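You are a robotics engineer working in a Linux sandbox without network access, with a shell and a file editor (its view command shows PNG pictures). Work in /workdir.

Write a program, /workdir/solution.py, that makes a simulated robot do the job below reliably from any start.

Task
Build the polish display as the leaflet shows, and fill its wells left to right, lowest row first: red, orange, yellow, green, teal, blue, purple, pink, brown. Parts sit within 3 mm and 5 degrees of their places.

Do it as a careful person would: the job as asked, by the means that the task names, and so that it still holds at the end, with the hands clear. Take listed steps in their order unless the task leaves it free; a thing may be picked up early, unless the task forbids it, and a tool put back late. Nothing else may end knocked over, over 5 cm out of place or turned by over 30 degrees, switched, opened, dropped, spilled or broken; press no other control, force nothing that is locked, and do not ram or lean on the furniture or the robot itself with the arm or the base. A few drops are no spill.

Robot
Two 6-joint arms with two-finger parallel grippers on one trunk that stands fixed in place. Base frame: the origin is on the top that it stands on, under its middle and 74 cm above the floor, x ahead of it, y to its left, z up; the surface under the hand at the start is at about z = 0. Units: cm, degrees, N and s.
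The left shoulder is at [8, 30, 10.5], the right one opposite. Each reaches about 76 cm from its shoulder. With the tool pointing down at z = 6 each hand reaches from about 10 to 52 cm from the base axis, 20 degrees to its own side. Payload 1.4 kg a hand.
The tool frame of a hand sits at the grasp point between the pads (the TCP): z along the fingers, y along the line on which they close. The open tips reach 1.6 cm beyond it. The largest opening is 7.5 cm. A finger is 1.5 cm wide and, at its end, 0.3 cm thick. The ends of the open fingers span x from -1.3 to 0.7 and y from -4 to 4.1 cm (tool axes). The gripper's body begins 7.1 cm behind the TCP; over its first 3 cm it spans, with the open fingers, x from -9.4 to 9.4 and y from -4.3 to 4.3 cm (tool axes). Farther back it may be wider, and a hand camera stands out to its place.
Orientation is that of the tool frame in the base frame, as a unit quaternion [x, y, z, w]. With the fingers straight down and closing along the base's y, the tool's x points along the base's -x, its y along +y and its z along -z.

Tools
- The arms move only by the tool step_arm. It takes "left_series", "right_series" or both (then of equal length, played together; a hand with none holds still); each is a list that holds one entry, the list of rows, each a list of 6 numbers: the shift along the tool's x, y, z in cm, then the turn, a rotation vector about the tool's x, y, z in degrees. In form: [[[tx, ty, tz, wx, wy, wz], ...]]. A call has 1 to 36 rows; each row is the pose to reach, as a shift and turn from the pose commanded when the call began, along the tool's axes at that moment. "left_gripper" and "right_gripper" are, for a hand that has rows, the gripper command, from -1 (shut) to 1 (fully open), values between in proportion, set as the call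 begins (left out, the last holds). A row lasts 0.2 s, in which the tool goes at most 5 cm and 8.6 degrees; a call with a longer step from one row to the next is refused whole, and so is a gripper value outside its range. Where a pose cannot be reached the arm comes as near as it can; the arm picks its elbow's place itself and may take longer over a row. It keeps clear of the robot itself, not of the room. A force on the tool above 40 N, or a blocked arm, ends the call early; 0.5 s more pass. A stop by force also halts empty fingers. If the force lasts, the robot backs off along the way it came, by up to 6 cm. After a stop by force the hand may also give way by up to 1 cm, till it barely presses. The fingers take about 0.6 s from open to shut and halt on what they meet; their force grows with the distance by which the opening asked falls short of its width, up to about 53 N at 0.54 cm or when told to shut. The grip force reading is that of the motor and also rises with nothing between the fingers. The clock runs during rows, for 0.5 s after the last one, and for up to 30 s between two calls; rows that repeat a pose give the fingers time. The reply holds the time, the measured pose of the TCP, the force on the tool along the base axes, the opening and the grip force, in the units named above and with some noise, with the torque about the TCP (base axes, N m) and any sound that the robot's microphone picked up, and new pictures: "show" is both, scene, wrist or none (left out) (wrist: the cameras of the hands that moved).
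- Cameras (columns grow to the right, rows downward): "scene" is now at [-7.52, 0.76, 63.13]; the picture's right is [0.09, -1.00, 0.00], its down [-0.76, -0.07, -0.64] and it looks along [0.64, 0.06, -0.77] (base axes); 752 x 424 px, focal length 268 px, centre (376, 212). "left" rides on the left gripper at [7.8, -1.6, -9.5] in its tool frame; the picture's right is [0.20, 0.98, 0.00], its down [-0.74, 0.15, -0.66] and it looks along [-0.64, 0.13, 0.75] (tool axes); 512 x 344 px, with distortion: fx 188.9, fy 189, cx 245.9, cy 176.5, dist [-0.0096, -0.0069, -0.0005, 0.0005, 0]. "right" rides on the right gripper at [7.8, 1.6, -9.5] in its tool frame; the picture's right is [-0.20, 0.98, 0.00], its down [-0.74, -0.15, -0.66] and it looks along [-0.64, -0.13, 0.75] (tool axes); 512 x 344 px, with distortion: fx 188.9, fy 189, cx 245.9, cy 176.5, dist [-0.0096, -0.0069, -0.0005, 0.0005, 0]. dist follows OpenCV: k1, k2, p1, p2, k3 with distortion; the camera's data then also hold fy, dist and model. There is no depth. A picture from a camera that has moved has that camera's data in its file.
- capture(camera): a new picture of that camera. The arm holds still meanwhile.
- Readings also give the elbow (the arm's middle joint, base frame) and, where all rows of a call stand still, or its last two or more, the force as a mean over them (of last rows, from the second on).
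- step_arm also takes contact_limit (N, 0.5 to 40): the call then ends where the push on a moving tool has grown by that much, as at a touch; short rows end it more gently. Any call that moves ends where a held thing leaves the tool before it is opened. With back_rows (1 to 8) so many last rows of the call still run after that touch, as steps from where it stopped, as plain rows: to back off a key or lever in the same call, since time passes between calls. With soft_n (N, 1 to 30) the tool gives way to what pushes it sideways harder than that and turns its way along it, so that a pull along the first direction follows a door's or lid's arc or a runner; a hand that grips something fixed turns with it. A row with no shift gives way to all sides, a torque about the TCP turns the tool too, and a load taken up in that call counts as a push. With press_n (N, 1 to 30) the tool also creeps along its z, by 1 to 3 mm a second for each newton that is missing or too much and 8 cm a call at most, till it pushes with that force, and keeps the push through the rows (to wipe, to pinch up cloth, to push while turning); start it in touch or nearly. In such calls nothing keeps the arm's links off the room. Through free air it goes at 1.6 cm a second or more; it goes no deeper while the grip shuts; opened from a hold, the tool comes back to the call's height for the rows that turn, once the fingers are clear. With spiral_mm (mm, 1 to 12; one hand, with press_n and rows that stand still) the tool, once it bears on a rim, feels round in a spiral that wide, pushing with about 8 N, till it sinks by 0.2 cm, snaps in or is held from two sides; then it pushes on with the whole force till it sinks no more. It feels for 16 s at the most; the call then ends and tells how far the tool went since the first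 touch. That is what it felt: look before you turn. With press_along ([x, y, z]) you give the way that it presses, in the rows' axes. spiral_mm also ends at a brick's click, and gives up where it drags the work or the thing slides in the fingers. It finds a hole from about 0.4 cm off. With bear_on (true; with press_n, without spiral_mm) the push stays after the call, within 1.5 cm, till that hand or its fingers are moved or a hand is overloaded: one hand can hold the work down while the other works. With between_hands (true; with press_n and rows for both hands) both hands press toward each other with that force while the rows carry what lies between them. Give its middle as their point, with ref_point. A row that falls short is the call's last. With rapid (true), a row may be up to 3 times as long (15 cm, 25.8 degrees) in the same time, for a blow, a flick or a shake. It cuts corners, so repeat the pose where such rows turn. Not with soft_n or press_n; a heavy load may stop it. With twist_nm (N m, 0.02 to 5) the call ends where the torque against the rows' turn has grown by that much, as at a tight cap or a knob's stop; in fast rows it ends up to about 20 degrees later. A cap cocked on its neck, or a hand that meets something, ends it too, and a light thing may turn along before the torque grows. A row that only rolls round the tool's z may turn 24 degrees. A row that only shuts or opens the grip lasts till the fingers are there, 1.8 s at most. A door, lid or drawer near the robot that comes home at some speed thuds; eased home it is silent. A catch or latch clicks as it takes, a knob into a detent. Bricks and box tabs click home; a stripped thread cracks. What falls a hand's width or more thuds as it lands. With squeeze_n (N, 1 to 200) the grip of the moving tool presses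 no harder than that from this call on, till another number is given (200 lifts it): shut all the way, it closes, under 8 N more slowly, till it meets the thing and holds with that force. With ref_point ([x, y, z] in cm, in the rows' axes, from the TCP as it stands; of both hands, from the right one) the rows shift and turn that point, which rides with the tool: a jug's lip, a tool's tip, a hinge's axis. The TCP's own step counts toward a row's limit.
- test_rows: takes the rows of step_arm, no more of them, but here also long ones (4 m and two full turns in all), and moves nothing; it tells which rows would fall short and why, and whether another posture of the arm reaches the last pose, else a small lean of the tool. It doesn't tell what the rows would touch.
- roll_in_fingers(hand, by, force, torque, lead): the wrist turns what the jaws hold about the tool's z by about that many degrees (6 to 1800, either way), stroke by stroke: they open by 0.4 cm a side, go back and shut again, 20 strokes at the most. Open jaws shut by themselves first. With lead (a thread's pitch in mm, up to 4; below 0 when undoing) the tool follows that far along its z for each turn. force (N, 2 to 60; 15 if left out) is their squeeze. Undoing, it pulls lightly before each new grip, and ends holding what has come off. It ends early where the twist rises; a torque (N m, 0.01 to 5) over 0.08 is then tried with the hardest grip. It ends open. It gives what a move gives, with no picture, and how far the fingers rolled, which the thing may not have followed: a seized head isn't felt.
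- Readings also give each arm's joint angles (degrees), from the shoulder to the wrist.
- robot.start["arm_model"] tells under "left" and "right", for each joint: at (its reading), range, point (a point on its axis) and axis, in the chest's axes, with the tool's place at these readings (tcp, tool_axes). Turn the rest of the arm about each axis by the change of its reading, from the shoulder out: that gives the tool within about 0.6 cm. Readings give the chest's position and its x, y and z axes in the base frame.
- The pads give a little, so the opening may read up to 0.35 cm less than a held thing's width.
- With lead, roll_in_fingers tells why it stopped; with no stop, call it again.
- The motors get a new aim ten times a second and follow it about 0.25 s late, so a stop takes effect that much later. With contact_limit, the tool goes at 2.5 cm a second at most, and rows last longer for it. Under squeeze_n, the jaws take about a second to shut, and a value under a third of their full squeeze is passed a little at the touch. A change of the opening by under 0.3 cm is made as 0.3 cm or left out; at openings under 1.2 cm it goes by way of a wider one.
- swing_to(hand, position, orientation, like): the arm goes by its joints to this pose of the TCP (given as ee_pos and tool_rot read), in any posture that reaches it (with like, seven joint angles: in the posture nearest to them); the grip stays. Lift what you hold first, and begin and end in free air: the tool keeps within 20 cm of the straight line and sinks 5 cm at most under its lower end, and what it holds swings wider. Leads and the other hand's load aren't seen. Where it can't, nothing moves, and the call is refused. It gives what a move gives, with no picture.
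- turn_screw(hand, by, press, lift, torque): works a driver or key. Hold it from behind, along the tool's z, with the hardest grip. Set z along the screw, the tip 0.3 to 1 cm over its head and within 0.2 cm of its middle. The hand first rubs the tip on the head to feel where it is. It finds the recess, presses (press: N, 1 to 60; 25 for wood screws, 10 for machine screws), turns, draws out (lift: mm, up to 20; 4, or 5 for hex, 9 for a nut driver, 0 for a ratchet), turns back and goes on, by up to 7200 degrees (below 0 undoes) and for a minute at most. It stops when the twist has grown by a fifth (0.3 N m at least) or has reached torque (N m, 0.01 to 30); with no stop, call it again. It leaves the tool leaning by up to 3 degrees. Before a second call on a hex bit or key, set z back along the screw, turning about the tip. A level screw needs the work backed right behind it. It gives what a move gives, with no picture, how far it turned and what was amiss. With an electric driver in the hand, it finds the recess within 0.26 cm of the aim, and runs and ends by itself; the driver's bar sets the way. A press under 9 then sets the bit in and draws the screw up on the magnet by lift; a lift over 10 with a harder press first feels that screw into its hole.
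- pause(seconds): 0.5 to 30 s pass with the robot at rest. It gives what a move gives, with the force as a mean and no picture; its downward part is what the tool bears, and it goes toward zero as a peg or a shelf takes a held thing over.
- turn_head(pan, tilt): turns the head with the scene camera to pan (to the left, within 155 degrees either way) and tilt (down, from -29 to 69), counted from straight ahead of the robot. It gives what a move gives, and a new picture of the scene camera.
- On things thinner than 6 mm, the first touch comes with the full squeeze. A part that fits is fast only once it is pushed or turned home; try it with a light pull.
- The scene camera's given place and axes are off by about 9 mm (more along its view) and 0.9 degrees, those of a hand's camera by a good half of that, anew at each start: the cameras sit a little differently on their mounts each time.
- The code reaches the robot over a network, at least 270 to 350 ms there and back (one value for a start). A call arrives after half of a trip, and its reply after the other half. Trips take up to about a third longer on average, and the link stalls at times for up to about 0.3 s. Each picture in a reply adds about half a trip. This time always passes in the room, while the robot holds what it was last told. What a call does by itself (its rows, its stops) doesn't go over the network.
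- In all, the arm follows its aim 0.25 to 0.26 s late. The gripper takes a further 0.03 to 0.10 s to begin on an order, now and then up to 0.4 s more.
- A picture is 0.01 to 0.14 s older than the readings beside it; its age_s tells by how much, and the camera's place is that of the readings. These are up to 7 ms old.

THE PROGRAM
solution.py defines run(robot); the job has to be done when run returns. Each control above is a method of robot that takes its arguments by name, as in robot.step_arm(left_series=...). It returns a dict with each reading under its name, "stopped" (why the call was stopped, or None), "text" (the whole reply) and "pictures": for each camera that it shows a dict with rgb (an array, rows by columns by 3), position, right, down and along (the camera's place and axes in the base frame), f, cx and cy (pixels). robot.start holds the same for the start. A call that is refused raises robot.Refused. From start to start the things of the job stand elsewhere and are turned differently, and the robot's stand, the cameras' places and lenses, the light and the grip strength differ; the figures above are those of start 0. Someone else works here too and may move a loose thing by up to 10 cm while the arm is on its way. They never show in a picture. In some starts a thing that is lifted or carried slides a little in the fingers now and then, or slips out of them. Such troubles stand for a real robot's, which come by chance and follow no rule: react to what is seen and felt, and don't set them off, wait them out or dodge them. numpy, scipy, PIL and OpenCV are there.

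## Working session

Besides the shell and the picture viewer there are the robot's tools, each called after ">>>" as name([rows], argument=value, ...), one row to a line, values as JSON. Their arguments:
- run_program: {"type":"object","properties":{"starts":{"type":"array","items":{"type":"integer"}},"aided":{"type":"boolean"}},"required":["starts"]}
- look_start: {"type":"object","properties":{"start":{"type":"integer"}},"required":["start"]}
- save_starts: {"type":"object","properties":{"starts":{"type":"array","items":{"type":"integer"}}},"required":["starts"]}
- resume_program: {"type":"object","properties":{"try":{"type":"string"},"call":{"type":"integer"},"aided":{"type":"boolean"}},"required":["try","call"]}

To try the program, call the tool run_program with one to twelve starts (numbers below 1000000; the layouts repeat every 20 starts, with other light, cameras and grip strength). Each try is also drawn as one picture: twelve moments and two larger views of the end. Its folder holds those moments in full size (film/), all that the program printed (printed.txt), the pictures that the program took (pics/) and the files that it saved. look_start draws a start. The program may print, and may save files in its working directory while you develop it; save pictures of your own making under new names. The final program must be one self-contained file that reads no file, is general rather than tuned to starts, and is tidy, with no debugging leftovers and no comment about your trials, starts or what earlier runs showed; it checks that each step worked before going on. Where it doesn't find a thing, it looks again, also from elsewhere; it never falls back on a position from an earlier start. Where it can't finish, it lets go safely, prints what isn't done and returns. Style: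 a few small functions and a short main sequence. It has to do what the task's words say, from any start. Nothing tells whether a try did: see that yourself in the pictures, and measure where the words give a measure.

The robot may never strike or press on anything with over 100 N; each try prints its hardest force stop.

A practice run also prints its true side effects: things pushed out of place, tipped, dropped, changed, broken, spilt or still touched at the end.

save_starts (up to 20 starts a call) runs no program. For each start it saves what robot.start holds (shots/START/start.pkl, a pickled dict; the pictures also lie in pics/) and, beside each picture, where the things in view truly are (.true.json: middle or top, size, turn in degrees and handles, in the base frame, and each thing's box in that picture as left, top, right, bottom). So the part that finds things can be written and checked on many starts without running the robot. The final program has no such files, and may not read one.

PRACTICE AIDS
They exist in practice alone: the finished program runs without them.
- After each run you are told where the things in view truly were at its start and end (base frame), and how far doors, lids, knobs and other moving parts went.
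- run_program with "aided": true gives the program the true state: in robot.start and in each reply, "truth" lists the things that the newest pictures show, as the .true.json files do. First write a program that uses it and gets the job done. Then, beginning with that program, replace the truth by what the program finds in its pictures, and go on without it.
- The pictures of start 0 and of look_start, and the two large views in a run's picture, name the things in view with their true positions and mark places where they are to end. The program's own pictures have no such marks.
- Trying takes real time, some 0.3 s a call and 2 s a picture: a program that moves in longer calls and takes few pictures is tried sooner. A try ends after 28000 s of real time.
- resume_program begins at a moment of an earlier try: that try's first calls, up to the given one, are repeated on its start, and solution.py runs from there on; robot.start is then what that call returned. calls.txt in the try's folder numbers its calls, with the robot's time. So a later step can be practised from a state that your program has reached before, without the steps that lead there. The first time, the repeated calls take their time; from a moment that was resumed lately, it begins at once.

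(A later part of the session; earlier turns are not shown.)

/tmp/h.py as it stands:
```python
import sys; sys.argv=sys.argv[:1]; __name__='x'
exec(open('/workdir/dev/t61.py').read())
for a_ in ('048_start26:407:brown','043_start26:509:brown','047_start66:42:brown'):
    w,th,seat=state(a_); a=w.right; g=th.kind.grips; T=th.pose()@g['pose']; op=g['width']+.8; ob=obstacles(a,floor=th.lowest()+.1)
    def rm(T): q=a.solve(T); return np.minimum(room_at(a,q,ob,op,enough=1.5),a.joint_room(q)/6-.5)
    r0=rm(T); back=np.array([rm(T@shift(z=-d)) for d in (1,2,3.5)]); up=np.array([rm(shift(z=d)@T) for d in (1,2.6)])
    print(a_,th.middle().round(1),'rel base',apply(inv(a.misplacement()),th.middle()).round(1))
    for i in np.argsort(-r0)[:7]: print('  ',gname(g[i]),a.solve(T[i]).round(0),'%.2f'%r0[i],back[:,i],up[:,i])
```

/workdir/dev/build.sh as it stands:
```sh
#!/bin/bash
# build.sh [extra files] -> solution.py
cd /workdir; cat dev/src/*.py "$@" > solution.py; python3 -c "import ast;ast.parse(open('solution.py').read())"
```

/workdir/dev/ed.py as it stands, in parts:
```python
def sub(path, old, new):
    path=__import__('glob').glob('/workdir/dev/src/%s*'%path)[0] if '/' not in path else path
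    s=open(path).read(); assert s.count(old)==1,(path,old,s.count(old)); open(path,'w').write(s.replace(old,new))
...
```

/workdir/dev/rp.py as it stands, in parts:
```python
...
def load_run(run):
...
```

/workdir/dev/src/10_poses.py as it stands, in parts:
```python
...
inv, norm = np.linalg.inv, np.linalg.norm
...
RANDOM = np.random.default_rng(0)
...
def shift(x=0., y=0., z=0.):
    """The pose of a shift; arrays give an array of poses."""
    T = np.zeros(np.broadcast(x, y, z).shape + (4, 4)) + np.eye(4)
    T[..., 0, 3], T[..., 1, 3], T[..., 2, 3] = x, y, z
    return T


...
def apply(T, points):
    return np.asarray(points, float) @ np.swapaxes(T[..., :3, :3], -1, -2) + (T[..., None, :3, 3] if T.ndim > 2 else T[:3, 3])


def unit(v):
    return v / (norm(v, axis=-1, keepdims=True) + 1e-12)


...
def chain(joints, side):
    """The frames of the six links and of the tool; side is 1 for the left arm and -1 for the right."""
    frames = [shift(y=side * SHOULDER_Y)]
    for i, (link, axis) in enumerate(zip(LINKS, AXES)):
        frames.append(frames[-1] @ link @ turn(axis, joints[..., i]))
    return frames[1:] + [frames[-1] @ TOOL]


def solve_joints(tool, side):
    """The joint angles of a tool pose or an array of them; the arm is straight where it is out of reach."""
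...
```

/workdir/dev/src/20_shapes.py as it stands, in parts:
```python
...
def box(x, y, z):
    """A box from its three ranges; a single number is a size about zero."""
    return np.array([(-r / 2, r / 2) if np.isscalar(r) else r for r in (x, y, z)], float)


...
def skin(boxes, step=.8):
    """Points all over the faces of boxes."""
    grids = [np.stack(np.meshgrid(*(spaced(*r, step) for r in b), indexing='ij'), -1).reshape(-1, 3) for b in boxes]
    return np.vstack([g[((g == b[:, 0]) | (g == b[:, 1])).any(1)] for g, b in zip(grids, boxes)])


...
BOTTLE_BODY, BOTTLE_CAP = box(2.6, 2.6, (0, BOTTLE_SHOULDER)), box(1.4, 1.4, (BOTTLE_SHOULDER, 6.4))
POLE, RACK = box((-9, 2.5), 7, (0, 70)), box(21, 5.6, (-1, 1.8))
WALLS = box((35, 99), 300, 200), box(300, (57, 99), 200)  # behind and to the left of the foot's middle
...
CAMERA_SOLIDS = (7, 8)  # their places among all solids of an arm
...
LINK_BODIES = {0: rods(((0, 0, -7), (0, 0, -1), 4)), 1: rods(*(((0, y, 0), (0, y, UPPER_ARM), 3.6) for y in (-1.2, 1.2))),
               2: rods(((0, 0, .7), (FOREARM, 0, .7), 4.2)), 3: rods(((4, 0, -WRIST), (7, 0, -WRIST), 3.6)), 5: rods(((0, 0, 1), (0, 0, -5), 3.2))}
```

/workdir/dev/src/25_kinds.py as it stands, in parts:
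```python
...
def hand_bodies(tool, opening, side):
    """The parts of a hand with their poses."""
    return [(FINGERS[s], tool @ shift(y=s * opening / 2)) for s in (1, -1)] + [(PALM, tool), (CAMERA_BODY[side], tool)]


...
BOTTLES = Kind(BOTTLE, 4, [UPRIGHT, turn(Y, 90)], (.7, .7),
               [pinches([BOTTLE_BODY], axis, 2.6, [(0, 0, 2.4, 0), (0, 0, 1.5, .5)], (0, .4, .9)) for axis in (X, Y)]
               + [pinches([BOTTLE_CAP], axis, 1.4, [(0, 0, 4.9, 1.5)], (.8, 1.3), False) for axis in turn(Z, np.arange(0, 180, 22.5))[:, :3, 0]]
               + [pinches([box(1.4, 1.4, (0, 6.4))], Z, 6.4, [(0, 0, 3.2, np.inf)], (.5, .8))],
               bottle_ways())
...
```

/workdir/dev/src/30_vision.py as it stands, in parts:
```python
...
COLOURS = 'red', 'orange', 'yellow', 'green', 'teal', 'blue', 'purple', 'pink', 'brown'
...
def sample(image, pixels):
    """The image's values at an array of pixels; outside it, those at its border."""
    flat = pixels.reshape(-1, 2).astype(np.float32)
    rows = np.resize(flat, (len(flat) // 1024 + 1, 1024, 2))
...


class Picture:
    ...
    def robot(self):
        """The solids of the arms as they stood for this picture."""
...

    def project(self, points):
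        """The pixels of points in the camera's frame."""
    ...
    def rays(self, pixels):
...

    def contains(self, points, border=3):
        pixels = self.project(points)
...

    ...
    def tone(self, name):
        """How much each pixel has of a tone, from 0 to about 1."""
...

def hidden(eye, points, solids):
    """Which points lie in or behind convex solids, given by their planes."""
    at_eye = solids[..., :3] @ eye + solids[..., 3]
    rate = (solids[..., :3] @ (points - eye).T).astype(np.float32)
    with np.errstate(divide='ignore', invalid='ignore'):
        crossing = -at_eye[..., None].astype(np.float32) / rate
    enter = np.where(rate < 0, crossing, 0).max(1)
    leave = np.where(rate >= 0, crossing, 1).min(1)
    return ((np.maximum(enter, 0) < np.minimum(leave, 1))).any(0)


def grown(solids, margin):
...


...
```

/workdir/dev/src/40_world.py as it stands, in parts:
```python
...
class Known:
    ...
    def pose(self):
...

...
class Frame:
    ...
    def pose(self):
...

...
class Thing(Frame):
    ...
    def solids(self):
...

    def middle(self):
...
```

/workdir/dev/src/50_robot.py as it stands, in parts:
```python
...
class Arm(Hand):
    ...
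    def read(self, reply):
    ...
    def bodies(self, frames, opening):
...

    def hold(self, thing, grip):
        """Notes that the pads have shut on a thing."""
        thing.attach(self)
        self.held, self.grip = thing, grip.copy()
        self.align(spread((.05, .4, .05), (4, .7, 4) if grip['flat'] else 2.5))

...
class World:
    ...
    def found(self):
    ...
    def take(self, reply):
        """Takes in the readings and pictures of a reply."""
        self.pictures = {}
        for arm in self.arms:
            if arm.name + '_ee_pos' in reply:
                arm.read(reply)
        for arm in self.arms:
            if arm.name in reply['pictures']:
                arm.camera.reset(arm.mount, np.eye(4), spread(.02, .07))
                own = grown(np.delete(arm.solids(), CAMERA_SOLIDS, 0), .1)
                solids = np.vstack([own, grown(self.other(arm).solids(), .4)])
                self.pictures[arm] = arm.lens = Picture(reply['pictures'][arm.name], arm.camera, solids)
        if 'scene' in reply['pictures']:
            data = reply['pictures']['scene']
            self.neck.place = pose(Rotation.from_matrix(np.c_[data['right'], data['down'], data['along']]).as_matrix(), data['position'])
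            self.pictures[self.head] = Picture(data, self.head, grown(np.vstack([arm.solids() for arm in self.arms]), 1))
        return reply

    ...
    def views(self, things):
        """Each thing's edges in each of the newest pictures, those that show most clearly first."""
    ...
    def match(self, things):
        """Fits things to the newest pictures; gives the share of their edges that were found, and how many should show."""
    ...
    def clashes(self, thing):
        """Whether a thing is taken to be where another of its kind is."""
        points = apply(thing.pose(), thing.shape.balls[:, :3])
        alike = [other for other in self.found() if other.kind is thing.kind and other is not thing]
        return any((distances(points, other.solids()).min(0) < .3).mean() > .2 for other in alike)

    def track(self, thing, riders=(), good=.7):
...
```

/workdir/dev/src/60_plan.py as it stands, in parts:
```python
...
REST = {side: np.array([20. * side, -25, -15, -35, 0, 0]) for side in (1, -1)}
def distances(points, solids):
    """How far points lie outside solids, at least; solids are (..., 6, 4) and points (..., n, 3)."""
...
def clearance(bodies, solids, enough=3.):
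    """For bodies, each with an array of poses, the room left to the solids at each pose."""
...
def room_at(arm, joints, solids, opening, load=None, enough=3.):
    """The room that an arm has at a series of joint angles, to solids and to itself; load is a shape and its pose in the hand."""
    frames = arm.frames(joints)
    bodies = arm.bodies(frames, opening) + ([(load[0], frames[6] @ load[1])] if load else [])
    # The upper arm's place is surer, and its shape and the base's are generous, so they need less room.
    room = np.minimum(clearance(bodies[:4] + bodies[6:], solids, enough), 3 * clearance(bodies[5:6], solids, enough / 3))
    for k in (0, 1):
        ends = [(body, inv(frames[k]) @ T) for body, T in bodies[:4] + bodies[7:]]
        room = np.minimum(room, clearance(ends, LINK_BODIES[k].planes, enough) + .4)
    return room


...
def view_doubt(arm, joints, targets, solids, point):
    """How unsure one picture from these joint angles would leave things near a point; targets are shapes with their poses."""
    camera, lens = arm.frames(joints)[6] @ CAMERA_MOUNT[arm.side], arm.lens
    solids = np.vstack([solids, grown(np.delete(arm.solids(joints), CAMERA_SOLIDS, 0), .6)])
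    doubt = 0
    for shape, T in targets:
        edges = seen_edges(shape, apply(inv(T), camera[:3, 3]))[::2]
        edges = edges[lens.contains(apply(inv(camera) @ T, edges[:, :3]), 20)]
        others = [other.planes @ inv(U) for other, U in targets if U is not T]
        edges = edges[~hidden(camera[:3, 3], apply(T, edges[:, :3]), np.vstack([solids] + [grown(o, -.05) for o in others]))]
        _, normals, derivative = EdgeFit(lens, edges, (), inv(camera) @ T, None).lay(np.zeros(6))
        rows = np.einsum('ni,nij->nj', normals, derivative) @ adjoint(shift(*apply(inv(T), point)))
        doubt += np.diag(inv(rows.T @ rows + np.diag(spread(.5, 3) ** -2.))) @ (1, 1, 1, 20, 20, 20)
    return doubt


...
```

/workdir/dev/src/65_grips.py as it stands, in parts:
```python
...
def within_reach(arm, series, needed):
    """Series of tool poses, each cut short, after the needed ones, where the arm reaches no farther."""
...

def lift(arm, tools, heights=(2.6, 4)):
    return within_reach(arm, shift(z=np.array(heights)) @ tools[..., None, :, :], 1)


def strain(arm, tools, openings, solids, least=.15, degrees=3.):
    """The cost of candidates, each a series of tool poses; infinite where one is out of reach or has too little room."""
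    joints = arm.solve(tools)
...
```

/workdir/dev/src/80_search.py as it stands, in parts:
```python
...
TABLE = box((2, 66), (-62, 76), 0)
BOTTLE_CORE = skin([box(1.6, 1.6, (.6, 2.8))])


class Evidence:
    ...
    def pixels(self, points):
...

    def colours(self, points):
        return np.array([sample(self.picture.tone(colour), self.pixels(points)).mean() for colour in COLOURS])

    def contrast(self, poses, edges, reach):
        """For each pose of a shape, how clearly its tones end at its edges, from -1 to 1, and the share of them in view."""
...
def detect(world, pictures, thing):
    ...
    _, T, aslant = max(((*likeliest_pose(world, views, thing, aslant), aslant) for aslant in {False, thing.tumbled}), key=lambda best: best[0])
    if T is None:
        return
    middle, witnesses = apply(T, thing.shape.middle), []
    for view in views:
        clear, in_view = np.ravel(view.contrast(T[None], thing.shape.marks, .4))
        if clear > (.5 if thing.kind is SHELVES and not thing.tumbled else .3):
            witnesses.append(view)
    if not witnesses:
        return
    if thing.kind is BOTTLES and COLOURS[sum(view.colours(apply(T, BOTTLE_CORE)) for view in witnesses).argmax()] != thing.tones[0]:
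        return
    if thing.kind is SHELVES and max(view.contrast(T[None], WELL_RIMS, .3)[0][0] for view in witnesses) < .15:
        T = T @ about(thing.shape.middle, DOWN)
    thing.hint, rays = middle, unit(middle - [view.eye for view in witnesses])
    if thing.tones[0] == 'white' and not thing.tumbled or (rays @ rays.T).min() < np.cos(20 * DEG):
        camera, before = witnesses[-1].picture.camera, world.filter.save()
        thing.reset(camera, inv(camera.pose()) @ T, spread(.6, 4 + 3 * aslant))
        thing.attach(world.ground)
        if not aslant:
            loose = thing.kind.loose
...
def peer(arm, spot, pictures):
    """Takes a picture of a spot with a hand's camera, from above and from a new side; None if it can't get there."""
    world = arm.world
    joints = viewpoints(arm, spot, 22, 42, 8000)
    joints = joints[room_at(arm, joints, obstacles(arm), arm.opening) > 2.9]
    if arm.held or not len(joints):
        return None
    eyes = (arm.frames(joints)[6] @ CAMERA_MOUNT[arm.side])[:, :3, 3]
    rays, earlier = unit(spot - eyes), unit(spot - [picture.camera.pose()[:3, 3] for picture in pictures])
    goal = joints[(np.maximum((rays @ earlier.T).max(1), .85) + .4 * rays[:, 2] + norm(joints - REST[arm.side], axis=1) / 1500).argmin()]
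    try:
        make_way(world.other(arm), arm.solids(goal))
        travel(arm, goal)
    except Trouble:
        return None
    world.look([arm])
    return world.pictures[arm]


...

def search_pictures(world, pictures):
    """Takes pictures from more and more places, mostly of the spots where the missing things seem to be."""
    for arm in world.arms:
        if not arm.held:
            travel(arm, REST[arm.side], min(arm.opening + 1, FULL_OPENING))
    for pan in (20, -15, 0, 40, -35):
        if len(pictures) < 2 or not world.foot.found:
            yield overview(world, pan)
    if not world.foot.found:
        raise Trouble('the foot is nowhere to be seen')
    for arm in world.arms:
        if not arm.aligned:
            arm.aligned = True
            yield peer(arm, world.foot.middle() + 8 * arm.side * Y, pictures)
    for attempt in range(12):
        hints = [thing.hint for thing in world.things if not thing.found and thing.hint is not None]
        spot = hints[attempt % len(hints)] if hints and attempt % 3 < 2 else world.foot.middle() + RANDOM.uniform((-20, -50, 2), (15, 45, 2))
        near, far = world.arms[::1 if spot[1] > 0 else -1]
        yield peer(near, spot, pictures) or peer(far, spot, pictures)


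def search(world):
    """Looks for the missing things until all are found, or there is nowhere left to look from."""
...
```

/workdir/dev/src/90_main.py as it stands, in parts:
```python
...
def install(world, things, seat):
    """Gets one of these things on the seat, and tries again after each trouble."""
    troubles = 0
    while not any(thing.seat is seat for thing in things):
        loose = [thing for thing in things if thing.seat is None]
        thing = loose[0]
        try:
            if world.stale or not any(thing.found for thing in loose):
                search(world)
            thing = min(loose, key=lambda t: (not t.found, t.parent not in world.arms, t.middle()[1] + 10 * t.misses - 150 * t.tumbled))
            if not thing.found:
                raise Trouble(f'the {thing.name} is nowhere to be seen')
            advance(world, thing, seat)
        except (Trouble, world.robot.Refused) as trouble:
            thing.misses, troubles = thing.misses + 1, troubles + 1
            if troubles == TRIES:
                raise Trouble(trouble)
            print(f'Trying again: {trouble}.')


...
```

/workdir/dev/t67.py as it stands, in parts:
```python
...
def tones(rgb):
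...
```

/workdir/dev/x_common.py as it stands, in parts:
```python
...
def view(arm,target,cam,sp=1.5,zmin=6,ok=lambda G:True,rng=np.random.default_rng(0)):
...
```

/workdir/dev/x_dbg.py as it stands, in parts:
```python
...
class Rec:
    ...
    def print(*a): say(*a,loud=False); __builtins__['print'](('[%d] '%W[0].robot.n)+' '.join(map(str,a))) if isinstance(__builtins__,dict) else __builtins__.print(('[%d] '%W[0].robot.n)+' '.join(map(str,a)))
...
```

```bash
cd /workdir; cp -r dev/src dev/src_048; cat dev/ed.py; sed -n 95,150p dev/src/40_world.py | grep -n "stand" ; python3 - <<'E'
exec(open('/workdir/dev/ed.py').read())
sub('65','''def lift(arm, tools, heights=(2.6, 4)):
    return within_reach(arm, shift(z=np.array(heights)) @ tools[..., None, :, :], 1)
''','''def lift(arm, tools, heights=(2.6, 4)):
    """Poses above the tools; close to the arm's base they also lie farther out, away from the upper arm."""
    out = (tools - arm.stand.pose())[..., None, :3, 3] * (1, 1, 0)
    steps = np.array(heights)[:, None] * (Z + .6 * unit(out) * (norm(out, axis=-1, keepdims=True) < 12))
    return within_reach(arm, shift(*np.moveaxis(steps, -1, 0)) @ tools[..., None, :, :], 1)
''')
sub('50','''        """Whether a thing is taken to be where another of its kind is."""
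        points = apply(thing.pose(), thing.shape.balls[:, :3])
        alike = [other for other in self.found() if other.kind is thing.kind and other is not thing]
        return any((distances(points, other.solids()).min(0) < .3).mean() > .2 for other in alike)
''','''        """Whether a thing is taken to be where another of its kind is: a found one, or a missing bottle by its colour."""
        points, pictures = apply(thing.pose(), thing.shape.balls[:, :3]), [view[0] for view in self.views([thing])]
        shown = thing.kind is BOTTLES and pictures and bottle_colour(pictures, thing.pose())
        return any((distances(points, other.solids()).min(0) < .3).mean() > .2 if other.found else other.tones[0] == shown
                   for other in self.things if other.kind is thing.kind and other is not thing)
''')
sub('30','''def hidden(eye, points, solids):''','''def bottle_colour(pictures, T):
    """The colour that pictures show in a bottle at a pose."""
    cores = [picture.project(apply(inv(picture.camera.pose()) @ T, BOTTLE_CORE)) for picture in pictures]
    return max(COLOURS, key=lambda colour: sum(sample(picture.tone(colour), core).sum() for picture, core in zip(pictures, cores)))


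def hidden(eye, points, solids):''')
sub('80','''BOTTLE_CORE = skin([box(1.6, 1.6, (.6, 2.8))])
''','')
sub('20','''POLE, RACK =''','''BOTTLE_CORE = skin([box(1.6, 1.6, (.6, 2.8))])
POLE, RACK =''')
sub('80','''    def colours(self, points):
        return np.array([sample(self.picture.tone(colour), self.pixels(points)).mean() for colour in COLOURS])

''','')
sub('80','''    if not witnesses:
        return
    if thing.kind is BOTTLES and COLOURS[sum(view.colours(apply(T, BOTTLE_CORE)) for view in witnesses).argmax()] != thing.tones[0]:
        return
''','''    if not witnesses or thing.kind is BOTTLES and bottle_colour([view.picture for view in witnesses], T) != thing.tones[0]:
        return
''')
E
grep -n "stand" dev/src/40_world.py; dev/build.sh; sed -i "s/,'047_start66:42:brown'//; s/up=np.array(\[rm(shift(z=d)@T) for d in (1,2.6)\])/up=np.array([rm(lift(a,T,(d,))[:,0]) for d in (1,2.6,4)])/" /tmp/h.py; echo "    why(w,th,seat)" >> /tmp/h.py; python3 /tmp/h.py | grep -v "^     "
```

```text
def sub(path, old, new):
    path=__import__('glob').glob('/workdir/dev/src/%s*'%path)[0] if '/' not in path else path
    s=open(path).read(); assert s.count(old)==1,(path,old,s.count(old)); open(path,'w').write(s.replace(old,new))
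def block(path, first, upto, new):
    """replace from the text `first` up to (not including) the text `upto` (None = end)"""
    path=__import__('glob').glob('/workdir/dev/src/%s*'%path)[0] if '/' not in path else path
    s=open(path).read(); assert s.count(first)==1,(path,first,s.count(first)); a=s.index(first); b=s.index(upto,a+1) if upto else len(s)
    open(path,'w').write(s[:a]+new+s[b:])
46:        self.stand = Frame(ground, shift(6, side * SHOULDER_Y), spread(.15, .2))
140:        self.stand = Frame(ground, shift(6, side * SHOULDER_Y), spread(.15, .2))
169:        return self.stand.pose() @ shift(-6, -self.side * SHOULDER_Y)
184:        twists = self.stand.twists()
048_start26:407:brown [ 13.2 -33.6   3.3] rel base [ 12.2 -33.7   3.4]
   c1.4/15@(-0.1,-0.1,5.6) [-56. -21.  38.  -2.   5. -20.] 0.15 [ 0.11  0.09 -0.02] [-0.13  0.33  0.97]
   c1.4/45@(-0.2,-0.1,5.1) [-78.   8.  35.  -0.  14. -15.] 0.04 [-0.11 -0.26 -0.06] [-0.2  -0.24  0.28]
   2.6/45@(-1.1,0.0,3.5) [-97.   8.  40.  -6.  17. -18.] 0.02 [0.14 0.2  0.1 ] [-0.19 -0.5   0.01]
   c1.4/45@(-0.5,-0.2,5.4) [-79.   8.  34.   1.  14. -15.] -0.04 [-0.18 -0.33  0.15] [-0.23  0.11  0.1 ]
   c1.4/15@(-0.0,-0.0,5.1) [-56. -21.  39.  -4.   5. -20.] -0.13 [-0.09  0.1   0.02] [-0.17 -0.15  1.03]
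   2.6/45@(-0.8,0.0,3.2) [-97.   8.  41.  -7.  17. -18.] -0.19 [-0.06 -0.01  0.26] [-0.4  -0.55 -0.29]
   2.6/45@(-1.1,0.0,2.6) [-97.  10.  41.  -9.  17. -18.] -0.25 [0.16 0.27 0.19] [-0.19 -0.5  -0.3 ]
brown bottle [ 13.2 -33.6   3.3] in foot [-18.6 -43.2   3.1] up [0. 0. 1.] low 0.1 None [ 45.68 -11.64  33.13]
  left pickable 0 direct 0 reach 96 room 1
  right pickable 0 direct 0 reach 277 room 11
  plan 0.7 None 1s
  plan 0.4 ('right', 'c1.4/15@(-0.1,-0.1,5.6)') 2s
043_start26:509:brown [ 13.5 -33.6   3.3] rel base [ 12.4 -33.7   3.4]
   c1.4/45@(-0.1,0.2,5.1) [-79.   6.  36.  -1.  15. -17.] 0.16 [ 0.19  0.18 -0.01] [-0.2  -0.23  0.35]
   c1.4/15@(-0.1,0.1,5.6) [-55. -22.  38.  -2.   5. -24.] 0.12 [0.11 0.25 0.17] [-0.13  0.33  1.03]
   c1.4/45@(-0.2,0.5,5.4) [-79.   6.  35.   1.  15. -17.] 0.10 [0.17 0.12 0.2 ] [-0.22  0.12  0.16]
   c1.4/30@(-0.1,0.1,5.1) [-60.  -5.  35.  -2.   8. -17.] -0.04 [-0.14 -0.23  0.  ] [-0.06 -0.03  0.63]
   c1.4/30@(-0.3,0.3,5.5) [-60.  -5.  34.  -1.   8. -17.] -0.09 [-0.19 -0.28  0.23] [-0.21  0.15  0.45]
   2.6/45@(-1.1,0.0,3.5) [-32.  20.  26.   0.   0.  -2.] -0.14 [0.29 0.41 0.63] [0.2  0.7  0.07]
   c1.4/15@(-0.0,0.0,5.1) [-55. -22.  39.  -4.   5. -24.] -0.17 [-0.1   0.11  0.36] [-0.18 -0.15  1.11]
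brown bottle [ 13.5 -33.6   3.3] in foot [-18.4 -43.2   3.2] up [0.01 0.02 1.  ] low 0.1 None [ 45.75 -11.54  35.49]
  left pickable 0 direct 0 reach 100 room 1
  right pickable 0 direct 0 reach 279 room 11
  plan 0.7 None 1s
  plan 0.4 ('right', 'c1.4/15@(-0.1,0.1,5.6)') 2s
```

```bash
cd /workdir; python3 - <<'E'
exec(open('/workdir/dev/ed.py').read())
sub('60','''        room = np.minimum(room, clearance(ends, LINK_BODIES[k].planes, enough) + .4)
''','''        own = clearance(ends, LINK_BODIES[k].planes, enough)
        room = np.minimum(room, np.maximum(own + .4, .4 * own + .25))
''')
sub('80','''    goal = joints[(np.maximum((rays @ earlier.T).max(1), .85) + .4 * rays[:, 2] + norm(joints - REST[arm.side], axis=1) / 1500).argmin()]
''','''    order = np.argsort(np.maximum((rays @ earlier.T).max(1), .85) + .4 * rays[:, 2] + norm(joints - REST[arm.side], axis=1) / 1500)
    goal = joints[min(order[:30], key=lambda k: hidden(eyes[k], spot[None], grown(arm.solids(joints[k])[CAMERA_SOLIDS[1] + 1:], 1.5))[0])]
''')
sub('80','''def search_pictures(world, pictures):''','''def least_seen(world, pictures):
    """A free spot around the foot that shows in few of the pictures."""
    (x, y, _), things = world.foot.middle(), np.vstack([thing.solids() for thing in world.found()])
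    spots = RANDOM.uniform((8, y - 55, 3), (x + 18, y + 45, 3), (150, 3))
    spots = spots[distances(spots, np.vstack([things] + [arm.solids() for arm in world.arms])).min(0) > 1]
    cameras = [picture.camera.pose() for picture in pictures]
    return spots[sum(picture.contains(apply(inv(camera), spots), 15) & ~hidden(camera[:3, 3], spots, np.vstack([things, picture.robot()]))
                     for picture, camera in zip(pictures, cameras)).argmin()]


def search_pictures(world, pictures):''')
sub('80','''else world.foot.middle() + RANDOM.uniform((-20, -50, 2), (15, 45, 2))''','''else least_seen(world, pictures)''')
sub('80','''    search(world)
    world.surveying = False''','''    search(world)
    if world.found() != world.things:
        # One bottle may have been taken for another.
        for thing in world.things:
            thing.found &= thing.kind is not BOTTLES
        search(world)
    world.surveying = False''')
E
cat dev/x9.py; sed -n 60,94p dev/src/40_world.py
```

```text
def run(robot):
    w=World(robot); steps=list_steps(w); survey(w)
    things,seat=steps[-2]; t=things[0]
    for k in range(6):
        try:
            if w.stale: search(w)
            fetch(w,t,seat); travel(t.parent,REST[t.parent.side]); w.look(w.arms,t); put_down(t.parent); print('done'); break
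        except Trouble as e: print(e); t.misses+=1
    save()

class Known:
    """A frame whose pose in the robot's base frame is not in doubt."""

    def __init__(self, filter):
        self.filter, self.place = filter, np.eye(4)

    def pose(self):
        return self.place

    def twists(self):
        return np.zeros((6, len(self.filter.covariance)))


class Frame:
    """An uncertain pose that rides on a parent."""

    def __init__(self, parent, local, deviations):
        self.filter, self.parent, self.local = parent.filter, parent, local
        self.block = self.filter.add(self, deviations)

    def pose(self):
        return self.parent.pose() @ self.local

    def twists(self):
        twists = self.parent.twists()
        twists[:, self.block] += adjoint(self.pose())
        return twists

    def nudge(self, step):
        self.local = self.local @ to_pose(step)

    def doubt(self, deviations, axes=None):
        """The covariance of deviations along the axes of another pose."""
        lever = np.eye(6) if axes is None else adjoint(inv(self.pose()) @ axes)
```

```bash
cd /workdir; python3 - <<'E'
exec(open('/workdir/dev/ed.py').read())
sub('80','''grown(arm.solids(joints[k])[CAMERA_SOLIDS[1] + 1:], 1.5))[0])]''','''arm.blinds(joints[k], 1.5))[0])]''')
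sub('80','''    if world.found() != world.things:
        # One bottle may have been taken for another.
        for thing in world.things:
            thing.found &= thing.kind is not BOTTLES
''','''    bottles = [thing for thing in world.things if thing.kind is BOTTLES]
    if not all(bottle.found for bottle in bottles):
        # One may have been taken for another.
        for bottle in bottles:
            bottle.found = False
''')
sub('50','''    def hold(self, thing, grip):''','''    def blinds(self, joints, margin):
        """The solids of the arm that can get in its own camera's way."""
        return grown(np.delete(self.solids(joints), CAMERA_SOLIDS, 0), margin)

    def hold(self, thing, grip):''')
sub('50','''                own = grown(np.delete(arm.solids(), CAMERA_SOLIDS, 0), .1)
                solids = np.vstack([own, grown(self.other(arm).solids(), .4)])
''','''                solids = np.vstack([arm.blinds(None, .1), grown(self.other(arm).solids(), .4)])
''')
sub('60','''grown(np.delete(arm.solids(joints), CAMERA_SOLIDS, 0), .6)''','''arm.blinds(joints, .6)''')
E
dev/build.sh dev/x_dbg.py dev/x9.py
```

```text
(no output)
```

>>> run_program(starts=[26,66,86,106,126,146], aided=true)

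```text
start 26: the program ran to its end; ended at 153 s after 33 calls; force stops 0; side effects: none; picture: runs/049_start26/film.png
truly, at the start (base frame, cm): marble display foot middle [31.2, 10.0, 0.9], turned -89.0 degrees; stepped side panel middle [27.3, 48.6, 11.0], turned -84.0 degrees; stepped side panel middle [27.9, 43.2, 11.0], turned -84.0 degrees; white display shelf middle [29.4, 28.1, 1.6], turned 6.0 degrees; square red gel bottle middle [30.5, -24.2, 4.0], turned -89.0 degrees; square orange gel bottle middle [25.4, -30.5, 4.0], turned -89.0 degrees; square yellow gel bottle middle [48.4, -17.7, 1.3], turned 39.0 degrees; white display shelf middle [29.0, -9.2, 1.6], turned -169.0 degrees; square green gel bottle middle [46.7, -33.5, 3.2], turned 37.0 degrees; square teal gel bottle middle [17.9, -16.8, 4.0], turned 8.0 degrees; square blue gel bottle middle [38.8, -30.1, 4.0], turned 58.0 degrees; white display shelf middle [30.4, -17.2, 1.6], turned 1.0 degrees; square purple gel bottle middle [30.6, -30.4, 4.0], turned -89.0 degrees; square pink gel bottle middle [25.3, -24.3, 4.0], turned -89.0 degrees; gold front rail middle [38.9, 34.5, 1.7], turned 0.0 degrees; pink header sign middle [28.4, 38.3, 2.6], turned 6.0 degrees
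truly, at the end (base frame, cm): marble display foot middle [31.2, 10.0, 0.9], turned -89.0 degrees; stepped side panel middle [27.3, 48.6, 11.0], turned -84.0 degrees; stepped side panel middle [27.9, 43.2, 11.0], turned -84.0 degrees; white display shelf middle [29.4, 28.1, 1.6], turned 6.0 degrees; square red gel bottle middle [30.5, -24.2, 4.0], turned -89.0 degrees; square orange gel bottle middle [25.4, -30.5, 4.0], turned -89.0 degrees; square yellow gel bottle middle [48.4, -17.7, 1.3], turned 39.0 degrees; white display shelf middle [29.0, -9.2, 1.6], turned -169.0 degrees; square green gel bottle middle [46.7, -33.5, 3.2], turned 37.0 degrees; square teal gel bottle middle [17.9, -16.8, 4.0], turned 8.0 degrees; square blue gel bottle middle [38.8, -30.1, 4.0], turned 58.0 degrees; white display shelf middle [30.4, -17.2, 1.6], turned 1.0 degrees; square purple gel bottle middle [30.6, -30.4, 4.0], turned -89.0 degrees; square pink gel bottle middle [25.3, -24.3, 4.0], turned -89.0 degrees; square brown gel bottle middle [13.1, 10.6, 3.2], turned -53.0 degrees; gold front rail middle [38.9, 34.5, 1.7], turned 0.0 degrees
[33] done

start 66: the program ran to its end; ended at 362 s after 93 calls; force stops 0; side effects: none; picture: runs/049_start66/film.png
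truly, at the start (base frame, cm): marble display foot middle [31.2, 10.0, 0.9], turned -89.0 degrees; stepped side panel middle [27.3, 48.6, 11.0], turned -84.0 degrees; stepped side panel middle [27.9, 43.2, 11.0], turned -84.0 degrees; white display shelf middle [29.4, 28.1, 1.6], turned 6.0 degrees; square red gel bottle middle [30.5, -24.2, 4.0], turned -89.0 degrees; square orange gel bottle middle [25.4, -30.5, 4.0], turned -89.0 degrees; square yellow gel bottle middle [48.4, -17.7, 1.3], turned 39.0 degrees; white display shelf middle [29.0, -9.2, 1.6], turned -169.0 degrees; square green gel bottle middle [46.7, -33.5, 3.2], turned 37.0 degrees; square teal gel bottle middle [17.9, -16.8, 4.0], turned 8.0 degrees; square blue gel bottle middle [38.8, -30.1, 4.0], turned 58.0 degrees; white display shelf middle [30.4, -17.2, 1.6], turned 1.0 degrees; square purple gel bottle middle [30.6, -30.4, 4.0], turned -89.0 degrees; square pink gel bottle middle [25.3, -24.3, 4.0], turned -89.0 degrees; gold front rail middle [38.9, 34.5, 1.7], turned 0.0 degrees; pink header sign middle [28.4, 38.3, 2.6], turned 6.0 degrees
truly, at the end (base frame, cm): marble display foot middle [31.2, 10.0, 0.9], turned -89.0 degrees; stepped side panel middle [27.3, 48.6, 11.0], turned -84.0 degrees; stepped side panel middle [27.9, 43.2, 11.0], turned -84.0 degrees; white display shelf middle [29.4, 28.1, 1.6], turned 6.0 degrees; square red gel bottle middle [30.5, -24.2, 4.0], turned -89.0 degrees; square orange gel bottle middle [25.4, -30.5, 4.0], turned -89.0 degrees; square yellow gel bottle middle [48.4, -17.7, 1.3], turned 39.0 degrees; white display shelf middle [29.0, -9.2, 1.6], turned -169.0 degrees; square green gel bottle middle [46.7, -33.5, 3.2], turned 37.0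 degrees; square teal gel bottle middle [17.9, -16.8, 4.0], turned 8.0 degrees; square blue gel bottle middle [38.8, -30.1, 4.0], turned 58.0 degrees; white display shelf middle [30.4, -17.2, 1.6], turned 1.0 degrees; square purple gel bottle middle [30.6, -30.4, 4.0], turned -89.0 degrees; square pink gel bottle middle [25.3, -24.3, 4.0], turned -89.0 degrees; square brown gel bottle middle [13.4, -33.6, 3.2], turned -124.0 degrees; gold front rail middle [38.9, 34.5, 1.7], turned 0.0 degrees
[38] the fingers met something at the brown bottle
[49] the fingers met something at the brown bottle
[60] the fingers met something at the brown bottle
[71] the fingers met something at the brown bottle
[82] the fingers met something at the brown bottle
[93] the fingers met something at the brown bottle

start 86: the program ran to its end; ended at 372 s after 90 calls; force stops 0; side effects: none; picture: runs/049_start86/film.png
truly, at the start (base frame, cm): marble display foot middle [31.2, 10.0, 0.9], turned -89.0 degrees; stepped side panel middle [27.3, 48.6, 11.0], turned -84.0 degrees; stepped side panel middle [27.9, 43.2, 11.0], turned -84.0 degrees; white display shelf middle [29.4, 28.1, 1.6], turned 6.0 degrees; square red gel bottle middle [30.5, -24.2, 4.0], turned -89.0 degrees; square orange gel bottle middle [25.4, -30.5, 4.0], turned -89.0 degrees; square yellow gel bottle middle [48.4, -17.7, 1.3], turned 39.0 degrees; white display shelf middle [29.0, -9.2, 1.6], turned -169.0 degrees; square green gel bottle middle [46.7, -33.5, 3.2], turned 37.0 degrees; square teal gel bottle middle [17.9, -16.8, 4.0], turned 8.0 degrees; square blue gel bottle middle [38.8, -30.1, 4.0], turned 58.0 degrees; white display shelf middle [30.4, -17.2, 1.6], turned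 1.0 degrees; square purple gel bottle middle [30.6, -30.4, 4.0], turned -89.0 degrees; square pink gel bottle middle [25.3, -24.3, 4.0], turned -89.0 degrees; gold front rail middle [38.9, 34.5, 1.7], turned 0.0 degrees; pink header sign middle [28.4, 38.3, 2.6], turned 6.0 degrees
truly, at the end (base frame, cm): marble display foot middle [31.2, 10.0, 0.9], turned -89.0 degrees; stepped side panel middle [27.3, 48.6, 11.0], turned -84.0 degrees; stepped side panel middle [27.9, 43.2, 11.0], turned -84.0 degrees; white display shelf middle [29.4, 28.1, 1.6], turned 6.0 degrees; square red gel bottle middle [30.5, -24.2, 4.0], turned -89.0 degrees; square orange gel bottle middle [25.4, -30.5, 4.0], turned -89.0 degrees; square yellow gel bottle middle [48.4, -17.7, 1.3], turned 39.0 degrees; white display shelf middle [29.0, -9.2, 1.6], turned -169.0 degrees; square green gel bottle middle [46.7, -33.5, 3.2], turned 37.0 degrees; square teal gel bottle middle [17.9, -16.8, 4.0], turned 8.0 degrees; square blue gel bottle middle [38.8, -30.1, 4.0], turned 58.0 degrees; white display shelf middle [30.4, -17.2, 1.6], turned 1.0 degrees; square purple gel bottle middle [30.6, -30.4, 4.0], turned -89.0 degrees; square pink gel bottle middle [25.3, -24.3, 4.0], turned -89.0 degrees; square brown gel bottle middle [13.3, 8.5, 3.2], turned -73.0 degrees; gold front rail middle [38.9, 34.5, 1.7], turned 0.0 degrees
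[40] the fingers met something at the brown bottle
[51] the fingers met something at the brown bottle
[62] the fingers met something at the brown bottle
[73] the fingers met something at the brown bottle
[90] done

start 106: the program ran to its end; ended at 179 s after 38 calls; force stops 0; side effects: none; picture: runs/049_start106/film.png
truly, at the start (base frame, cm): marble display foot middle [31.2, 10.0, 0.9], turned -89.0 degrees; stepped side panel middle [27.3, 48.6, 11.0], turned -84.0 degrees; stepped side panel middle [27.9, 43.2, 11.0], turned -84.0 degrees; white display shelf middle [29.4, 28.1, 1.6], turned 6.0 degrees; square red gel bottle middle [30.5, -24.2, 4.0], turned -89.0 degrees; square orange gel bottle middle [25.4, -30.5, 4.0], turned -89.0 degrees; square yellow gel bottle middle [48.4, -17.7, 1.3], turned 39.0 degrees; white display shelf middle [29.0, -9.2, 1.6], turned -169.0 degrees; square green gel bottle middle [46.7, -33.5, 3.2], turned 37.0 degrees; square teal gel bottle middle [17.9, -16.8, 4.0], turned 8.0 degrees; square blue gel bottle middle [38.8, -30.1, 4.0], turned 58.0 degrees; white display shelf middle [30.4, -17.2, 1.6], turned 1.0 degrees; square purple gel bottle middle [30.6, -30.4, 4.0], turned -89.0 degrees; square pink gel bottle middle [25.3, -24.3, 4.0], turned -89.0 degrees; gold front rail middle [38.9, 34.5, 1.7], turned 0.0 degrees; pink header sign middle [28.4, 38.3, 2.6], turned 6.0 degrees
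truly, at the end (base frame, cm): marble display foot middle [31.2, 10.0, 0.9], turned -89.0 degrees; stepped side panel middle [27.3, 48.6, 11.0], turned -84.0 degrees; stepped side panel middle [27.9, 43.2, 11.0], turned -84.0 degrees; white display shelf middle [29.4, 28.1, 1.6], turned 6.0 degrees; square red gel bottle middle [30.5, -24.2, 4.0], turned -89.0 degrees; square orange gel bottle middle [25.4, -30.5, 4.0], turned -89.0 degrees; white display shelf middle [29.0, -9.2, 1.6], turned -169.0 degrees; square teal gel bottle middle [17.9, -16.8, 4.0], turned 8.0 degrees; white display shelf middle [30.4, -17.2, 1.6], turned 1.0 degrees; square purple gel bottle middle [30.6, -30.4, 4.0], turned -89.0 degrees; square pink gel bottle middle [25.3, -24.3, 4.0], turned -89.0 degrees; square brown gel bottle middle [13.2, 9.3, 3.2], turned -68.0 degrees; gold front rail middle [38.9, 34.5, 1.7], turned 0.0 degrees; pink header sign middle [28.4, 38.3, 2.6], turned 6.0 degrees; right polish display parts board middle [30.5, -20.2, 0.4], turned -89.0 degrees; left polish display parts board middle [28.4, 37.9, 1.3], turned -84.0 degrees
[38] done

start 126: the program ran to its end; ended at 281 s after 62 calls; force stops 0; side effects: none; picture: runs/049_start126/film.png
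truly, at the start (base frame, cm): marble display foot middle [31.2, 10.0, 0.9], turned -89.0 degrees; stepped side panel middle [27.3, 48.6, 11.0], turned -84.0 degrees; stepped side panel middle [27.9, 43.2, 11.0], turned -84.0 degrees; white display shelf middle [29.4, 28.1, 1.6], turned 6.0 degrees; square red gel bottle middle [30.5, -24.2, 4.0], turned -89.0 degrees; square orange gel bottle middle [25.4, -30.5, 4.0], turned -89.0 degrees; square yellow gel bottle middle [48.4, -17.7, 1.3], turned 39.0 degrees; white display shelf middle [29.0, -9.2, 1.6], turned -169.0 degrees; square green gel bottle middle [46.7, -33.5, 3.2], turned 37.0 degrees; square teal gel bottle middle [17.9, -16.8, 4.0], turned 8.0 degrees; square blue gel bottle middle [38.8, -30.1, 4.0], turned 58.0 degrees; white display shelf middle [30.4, -17.2, 1.6], turned 1.0 degrees; square purple gel bottle middle [30.6, -30.4, 4.0], turned -89.0 degrees; square pink gel bottle middle [25.3, -24.3, 4.0], turned -89.0 degrees; gold front rail middle [38.9, 34.5, 1.7], turned 0.0 degrees; pink header sign middle [28.4, 38.3, 2.6], turned 6.0 degrees
truly, at the end (base frame, cm): marble display foot middle [31.2, 10.0, 0.9], turned -89.0 degrees; stepped side panel middle [27.3, 48.6, 11.0], turned -84.0 degrees; stepped side panel middle [27.9, 43.2, 11.0], turned -84.0 degrees; white display shelf middle [29.4, 28.1, 1.6], turned 6.0 degrees; square red gel bottle middle [30.5, -24.2, 4.0], turned -89.0 degrees; square orange gel bottle middle [25.4, -30.5, 4.0], turned -89.0 degrees; square yellow gel bottle middle [48.4, -17.7, 1.3], turned 39.0 degrees; white display shelf middle [29.0, -9.2, 1.6], turned -169.0 degrees; square green gel bottle middle [46.7, -33.5, 3.2], turned 37.0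 degrees; square teal gel bottle middle [17.9, -16.8, 4.0], turned 8.0 degrees; square blue gel bottle middle [38.8, -30.1, 4.0], turned 58.0 degrees; white display shelf middle [30.4, -17.2, 1.6], turned 1.0 degrees; square purple gel bottle middle [30.6, -30.4, 4.0], turned -89.0 degrees; square pink gel bottle middle [25.3, -24.3, 4.0], turned -89.0 degrees; square brown gel bottle middle [12.4, 10.4, 3.2], turned -62.0 degrees; gold front rail middle [38.9, 34.5, 1.7], turned 0.0 degrees
[41] the fingers met something at the brown bottle
[62] done

start 146: the program ran to its end; ended at 185 s after 40 calls; force stops 0; side effects: none; picture: runs/049_start146/film.png
truly, at the start (base frame, cm): marble display foot middle [31.2, 10.0, 0.9], turned -89.0 degrees; stepped side panel middle [27.3, 48.6, 11.0], turned -84.0 degrees; stepped side panel middle [27.9, 43.2, 11.0], turned -84.0 degrees; white display shelf middle [29.4, 28.1, 1.6], turned 6.0 degrees; square red gel bottle middle [30.5, -24.2, 4.0], turned -89.0 degrees; square orange gel bottle middle [25.4, -30.5, 4.0], turned -89.0 degrees; square yellow gel bottle middle [48.4, -17.7, 1.3], turned 39.0 degrees; white display shelf middle [29.0, -9.2, 1.6], turned -169.0 degrees; square green gel bottle middle [46.7, -33.5, 3.2], turned 37.0 degrees; square teal gel bottle middle [17.9, -16.8, 4.0], turned 8.0 degrees; square blue gel bottle middle [38.8, -30.1, 4.0], turned 58.0 degrees; white display shelf middle [30.4, -17.2, 1.6], turned 1.0 degrees; square purple gel bottle middle [30.6, -30.4, 4.0], turned -89.0 degrees; square pink gel bottle middle [25.3, -24.3, 4.0], turned -89.0 degrees; gold front rail middle [38.9, 34.5, 1.7], turned 0.0 degrees; pink header sign middle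 [28.4, 38.3, 2.6], turned 6.0 degrees
truly, at the end (base frame, cm): marble display foot middle [31.2, 10.0, 0.9], turned -89.0 degrees; stepped side panel middle [27.3, 48.6, 11.0], turned -84.0 degrees; stepped side panel middle [27.9, 43.2, 11.0], turned -84.0 degrees; white display shelf middle [29.4, 28.1, 1.6], turned 6.0 degrees; square red gel bottle middle [30.5, -24.2, 4.0], turned -89.0 degrees; square orange gel bottle middle [25.4, -30.5, 4.0], turned -89.0 degrees; white display shelf middle [29.0, -9.2, 1.6], turned -169.0 degrees; square green gel bottle middle [46.7, -33.5, 3.2], turned 37.0 degrees; square teal gel bottle middle [17.9, -16.8, 4.0], turned 8.0 degrees; square blue gel bottle middle [38.8, -30.1, 4.0], turned 58.0 degrees; white display shelf middle [30.4, -17.2, 1.6], turned 1.0 degrees; square purple gel bottle middle [30.6, -30.4, 4.0], turned -89.0 degrees; square pink gel bottle middle [25.3, -24.3, 4.0], turned -89.0 degrees; square brown gel bottle middle [12.3, 9.0, 3.2], turned -47.0 degrees; gold front rail middle [38.9, 34.5, 1.7], turned 0.0 degrees; pink header sign middle [28.4, 38.3, 2.6], turned 6.0 degrees
[40] done
```

```bash
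cd /workdir; cat > /tmp/k.py <<'E'
exec(open('/workdir/dev/rp.py').read())
import re
def selfroom(q,side,op):
    fr=np.array(chain(q[None],side)); bodies=hand_bodies(fr[6],op,side)+[(b,fr[k]) for k,b in LINK_BODIES.items()]
    return np.array([clearance([(b,inv(fr[1])@T)],LINK_BODIES[1].planes,5)[0] for b,T in bodies[:4]])
for run in sys.argv[1:]:
    L,EV=load_run(run); log=open('/workdir/runs/'+run+'/log.txt').read().split('\n'); print(run)
    for l in log:
        m=re.match(r'\[(\d+)\] close_in \w+ brown bottle (.*)',l)
        if m: g=m.group(2)
        m=re.match(r'\[(\d+)\]   (!!|->) close_in',l)
        if m:
            n=int(m.group(1))-2; r=L[n][2]; t=L[n-1][2]['text']; q=np.delete(np.array(r['right_joint angles']),2)
            T=pose(Rotation.from_quat(r['right_tool_rot']).as_matrix(),r['right_ee_pos']); q=solve_joints(T,-1)
            why=[x for k in (1,2,3) for x in L[n-k][2]['text'].split('\n') if 'short' in x or 'meet' in x or 'stop' in x.lower()]
            print(' ',m.group(2),g,q.round(0),selfroom(q,-1,2.2).round(1),why[:1] and why[0][:170])
E
python3 /tmp/k.py 049_start66 049_start86 049_start126 049_start26 049_start106 049_start146; grep -c FOUND runs/049*/log.txt | tr '\n' ' '; grep -h "brown bottle FOUND" runs/049*/log.txt | cut -c1-100
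```

```text
049_start66
  !! c1.4/15@(0.1,-0.1,5.6) [-60. -23.  35.  -1.   6. -24.] [1.1 0.2 1.2 0.6] right hand out of reach, approached as far as the arm can: row 1 (row 1: the arm would meet the robot's body; short by 1.0 cm and 0.0 degrees)
  !! c1.4/15@(0.1,-0.1,5.6) [-59. -23.  35.  -1.   5. -25.] [1.1 0.4 1.1 0.7] right hand out of reach, approached as far as the arm can: row 1 (row 1: the arm would meet the robot's body; short by 0.9 cm and 0.0 degrees)
  !! c1.4/15@(0.1,-0.1,5.6) [-59. -23.  34.   0.   5. -24.] [1.2 0.1 1.3 0.6] right hand out of reach, approached as far as the arm can: row 1 (row 1: the arm would meet the robot's body; short by 0.7 cm and 0.0 degrees)
  !! c1.4/15@(0.1,-0.1,5.6) [-59. -22.  36.  -2.   5. -24.] [1.2 0.2 0.9 0.6] right hand out of reach, approached as far as the arm can: row 1 (row 1: the arm would meet the robot's body; short by 0.5 cm and 0.0 degrees)
  !! c1.4/45@(0.2,-0.5,5.4) [-84.   8.  28.   6.  13. -17.] [1.8 0.7 3.1 0. ] right hand out of reach, approached as far as the arm can: row 1 (row 1: the arm would meet the robot's body; short by 0.8 cm and 0.0 degrees)
  !! c1.4/15@(0.0,-0.0,5.1) [-58. -22.  37.  -4.   5. -25.] [1.4 0.2 0.6 0.5] right hand out of reach, approached as far as the arm can: row 1 (row 1: the arm would meet the robot's body; short by 0.5 cm and 0.0 degrees)
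049_start86
  !! c1.4/15@(-0.0,0.0,5.1) [-56. -21.  37.  -3.   5. -25.] [1.6 0.2 0.8 0.7] right hand out of reach, approached as far as the arm can: row 1 (row 1: the arm would meet the robot's body; short by 0.7 cm and 0.0 degrees)
  !! c1.4/15@(-0.0,0.0,5.1) [-57. -21.  36.  -2.   5. -25.] [1.2 0.3 1.  0.7] right hand out of reach, approached as far as the arm can: row 1 (row 1: the arm would meet the robot's body; short by 0.5 cm and 0.0 degrees)
  !! c1.4/15@(-0.0,0.0,5.1) [-57. -21.  36.  -3.   5. -25.] [1.5 0.2 0.8 0.7] right hand out of reach, approached as far as the arm can: row 2 (row 2: the arm would meet the robot's body; short by 0.8 cm and 0.0 degrees)
  !! c1.4/15@(-0.1,0.1,5.6) [-57. -21.  36.  -2.   5. -24.] [1.2 0.3 1.  0.7] right hand out of reach, approached as far as the arm can: row 1 (row 1: the arm would meet the robot's body; short by 0.7 cm and 0.0 degrees)
  -> c1.4/30@(-0.3,0.3,5.5) [-62.  -4.  34.  -3.   8. -18.] [ 1.7  0.9  2.  -0.3] []
049_start126
  !! c1.4/30@(0.0,-0.1,5.1) [-73.  -8.  35.  -2.  11. -23.] [1.3 0.5 1.1 0.9] right hand out of reach, approached as far as the arm can: row 1 (row 1: the arm would meet the robot's body; short by 0.5 cm and 1.0 degrees)
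  -> c1.4/15@(0.1,-0.1,5.6) [-49. -23.  39.  -7.   1. -28.] [2.  0.5 0.6 0.3] []
049_start26
  -> c1.4/15@(-0.1,0.1,5.6) [-58. -20.  38.  -6.   5. -24.] [1.3 0.4 0.5 0.2] []
049_start106
  -> c1.4/15@(-0.1,0.1,5.6) [-55. -19.  37.  -5.   4. -25.] [1.7 0.6 0.8 0.5] []
049_start146
  -> c1.4/15@(-0.1,0.1,5.6) [-56. -21.  37.  -5.   5. -24.] [1.5 0.4 0.8 0.4] right hand out of reach, approached as far as the arm can: row 1 (row 1: the arm would meet the robot's body; short by 0.3 cm and 2.0 degrees)
runs/049_start106/log.txt:18 runs/049_start126/log.txt:18 runs/049_start146/log.txt:18 runs/049_start26/log.txt:18 runs/049_start66/log.txt:18 runs/049_start86/log.txt:18 [19]   detect brown bottle FOUND T[13.4, -33.6, 3.2] y-124 t0 d[-0.17 -0.08 -0.14] t0  4.1s
[30]   detect brown bottle FOUND T[13.4, -33.6, 3.2] y-124 t0 d[-0.51 -0.13  0.02] t0  1.6s
[19]   detect brown bottle FOUND T[13.4, -33.6, 3.2] y-124 t0 d[-0.34 -0.01  0.14] t0  2.4s
[14]   detect brown bottle FOUND T[13.4, -33.6, 3.2] y-124 t0 d[-0.17 -0.14 -0.18] t0  4.1s
[25]   detect brown bottle FOUND T[13.4, -33.6, 3.2] y-124 t0 d[-0.51 -0.02  0.08] t0  1.4s
[29]   detect brown bottle FOUND T[13.4, -33.6, 3.2] y-124 t0 d[-0.04  0.22  0.49] t0  1.5s
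```

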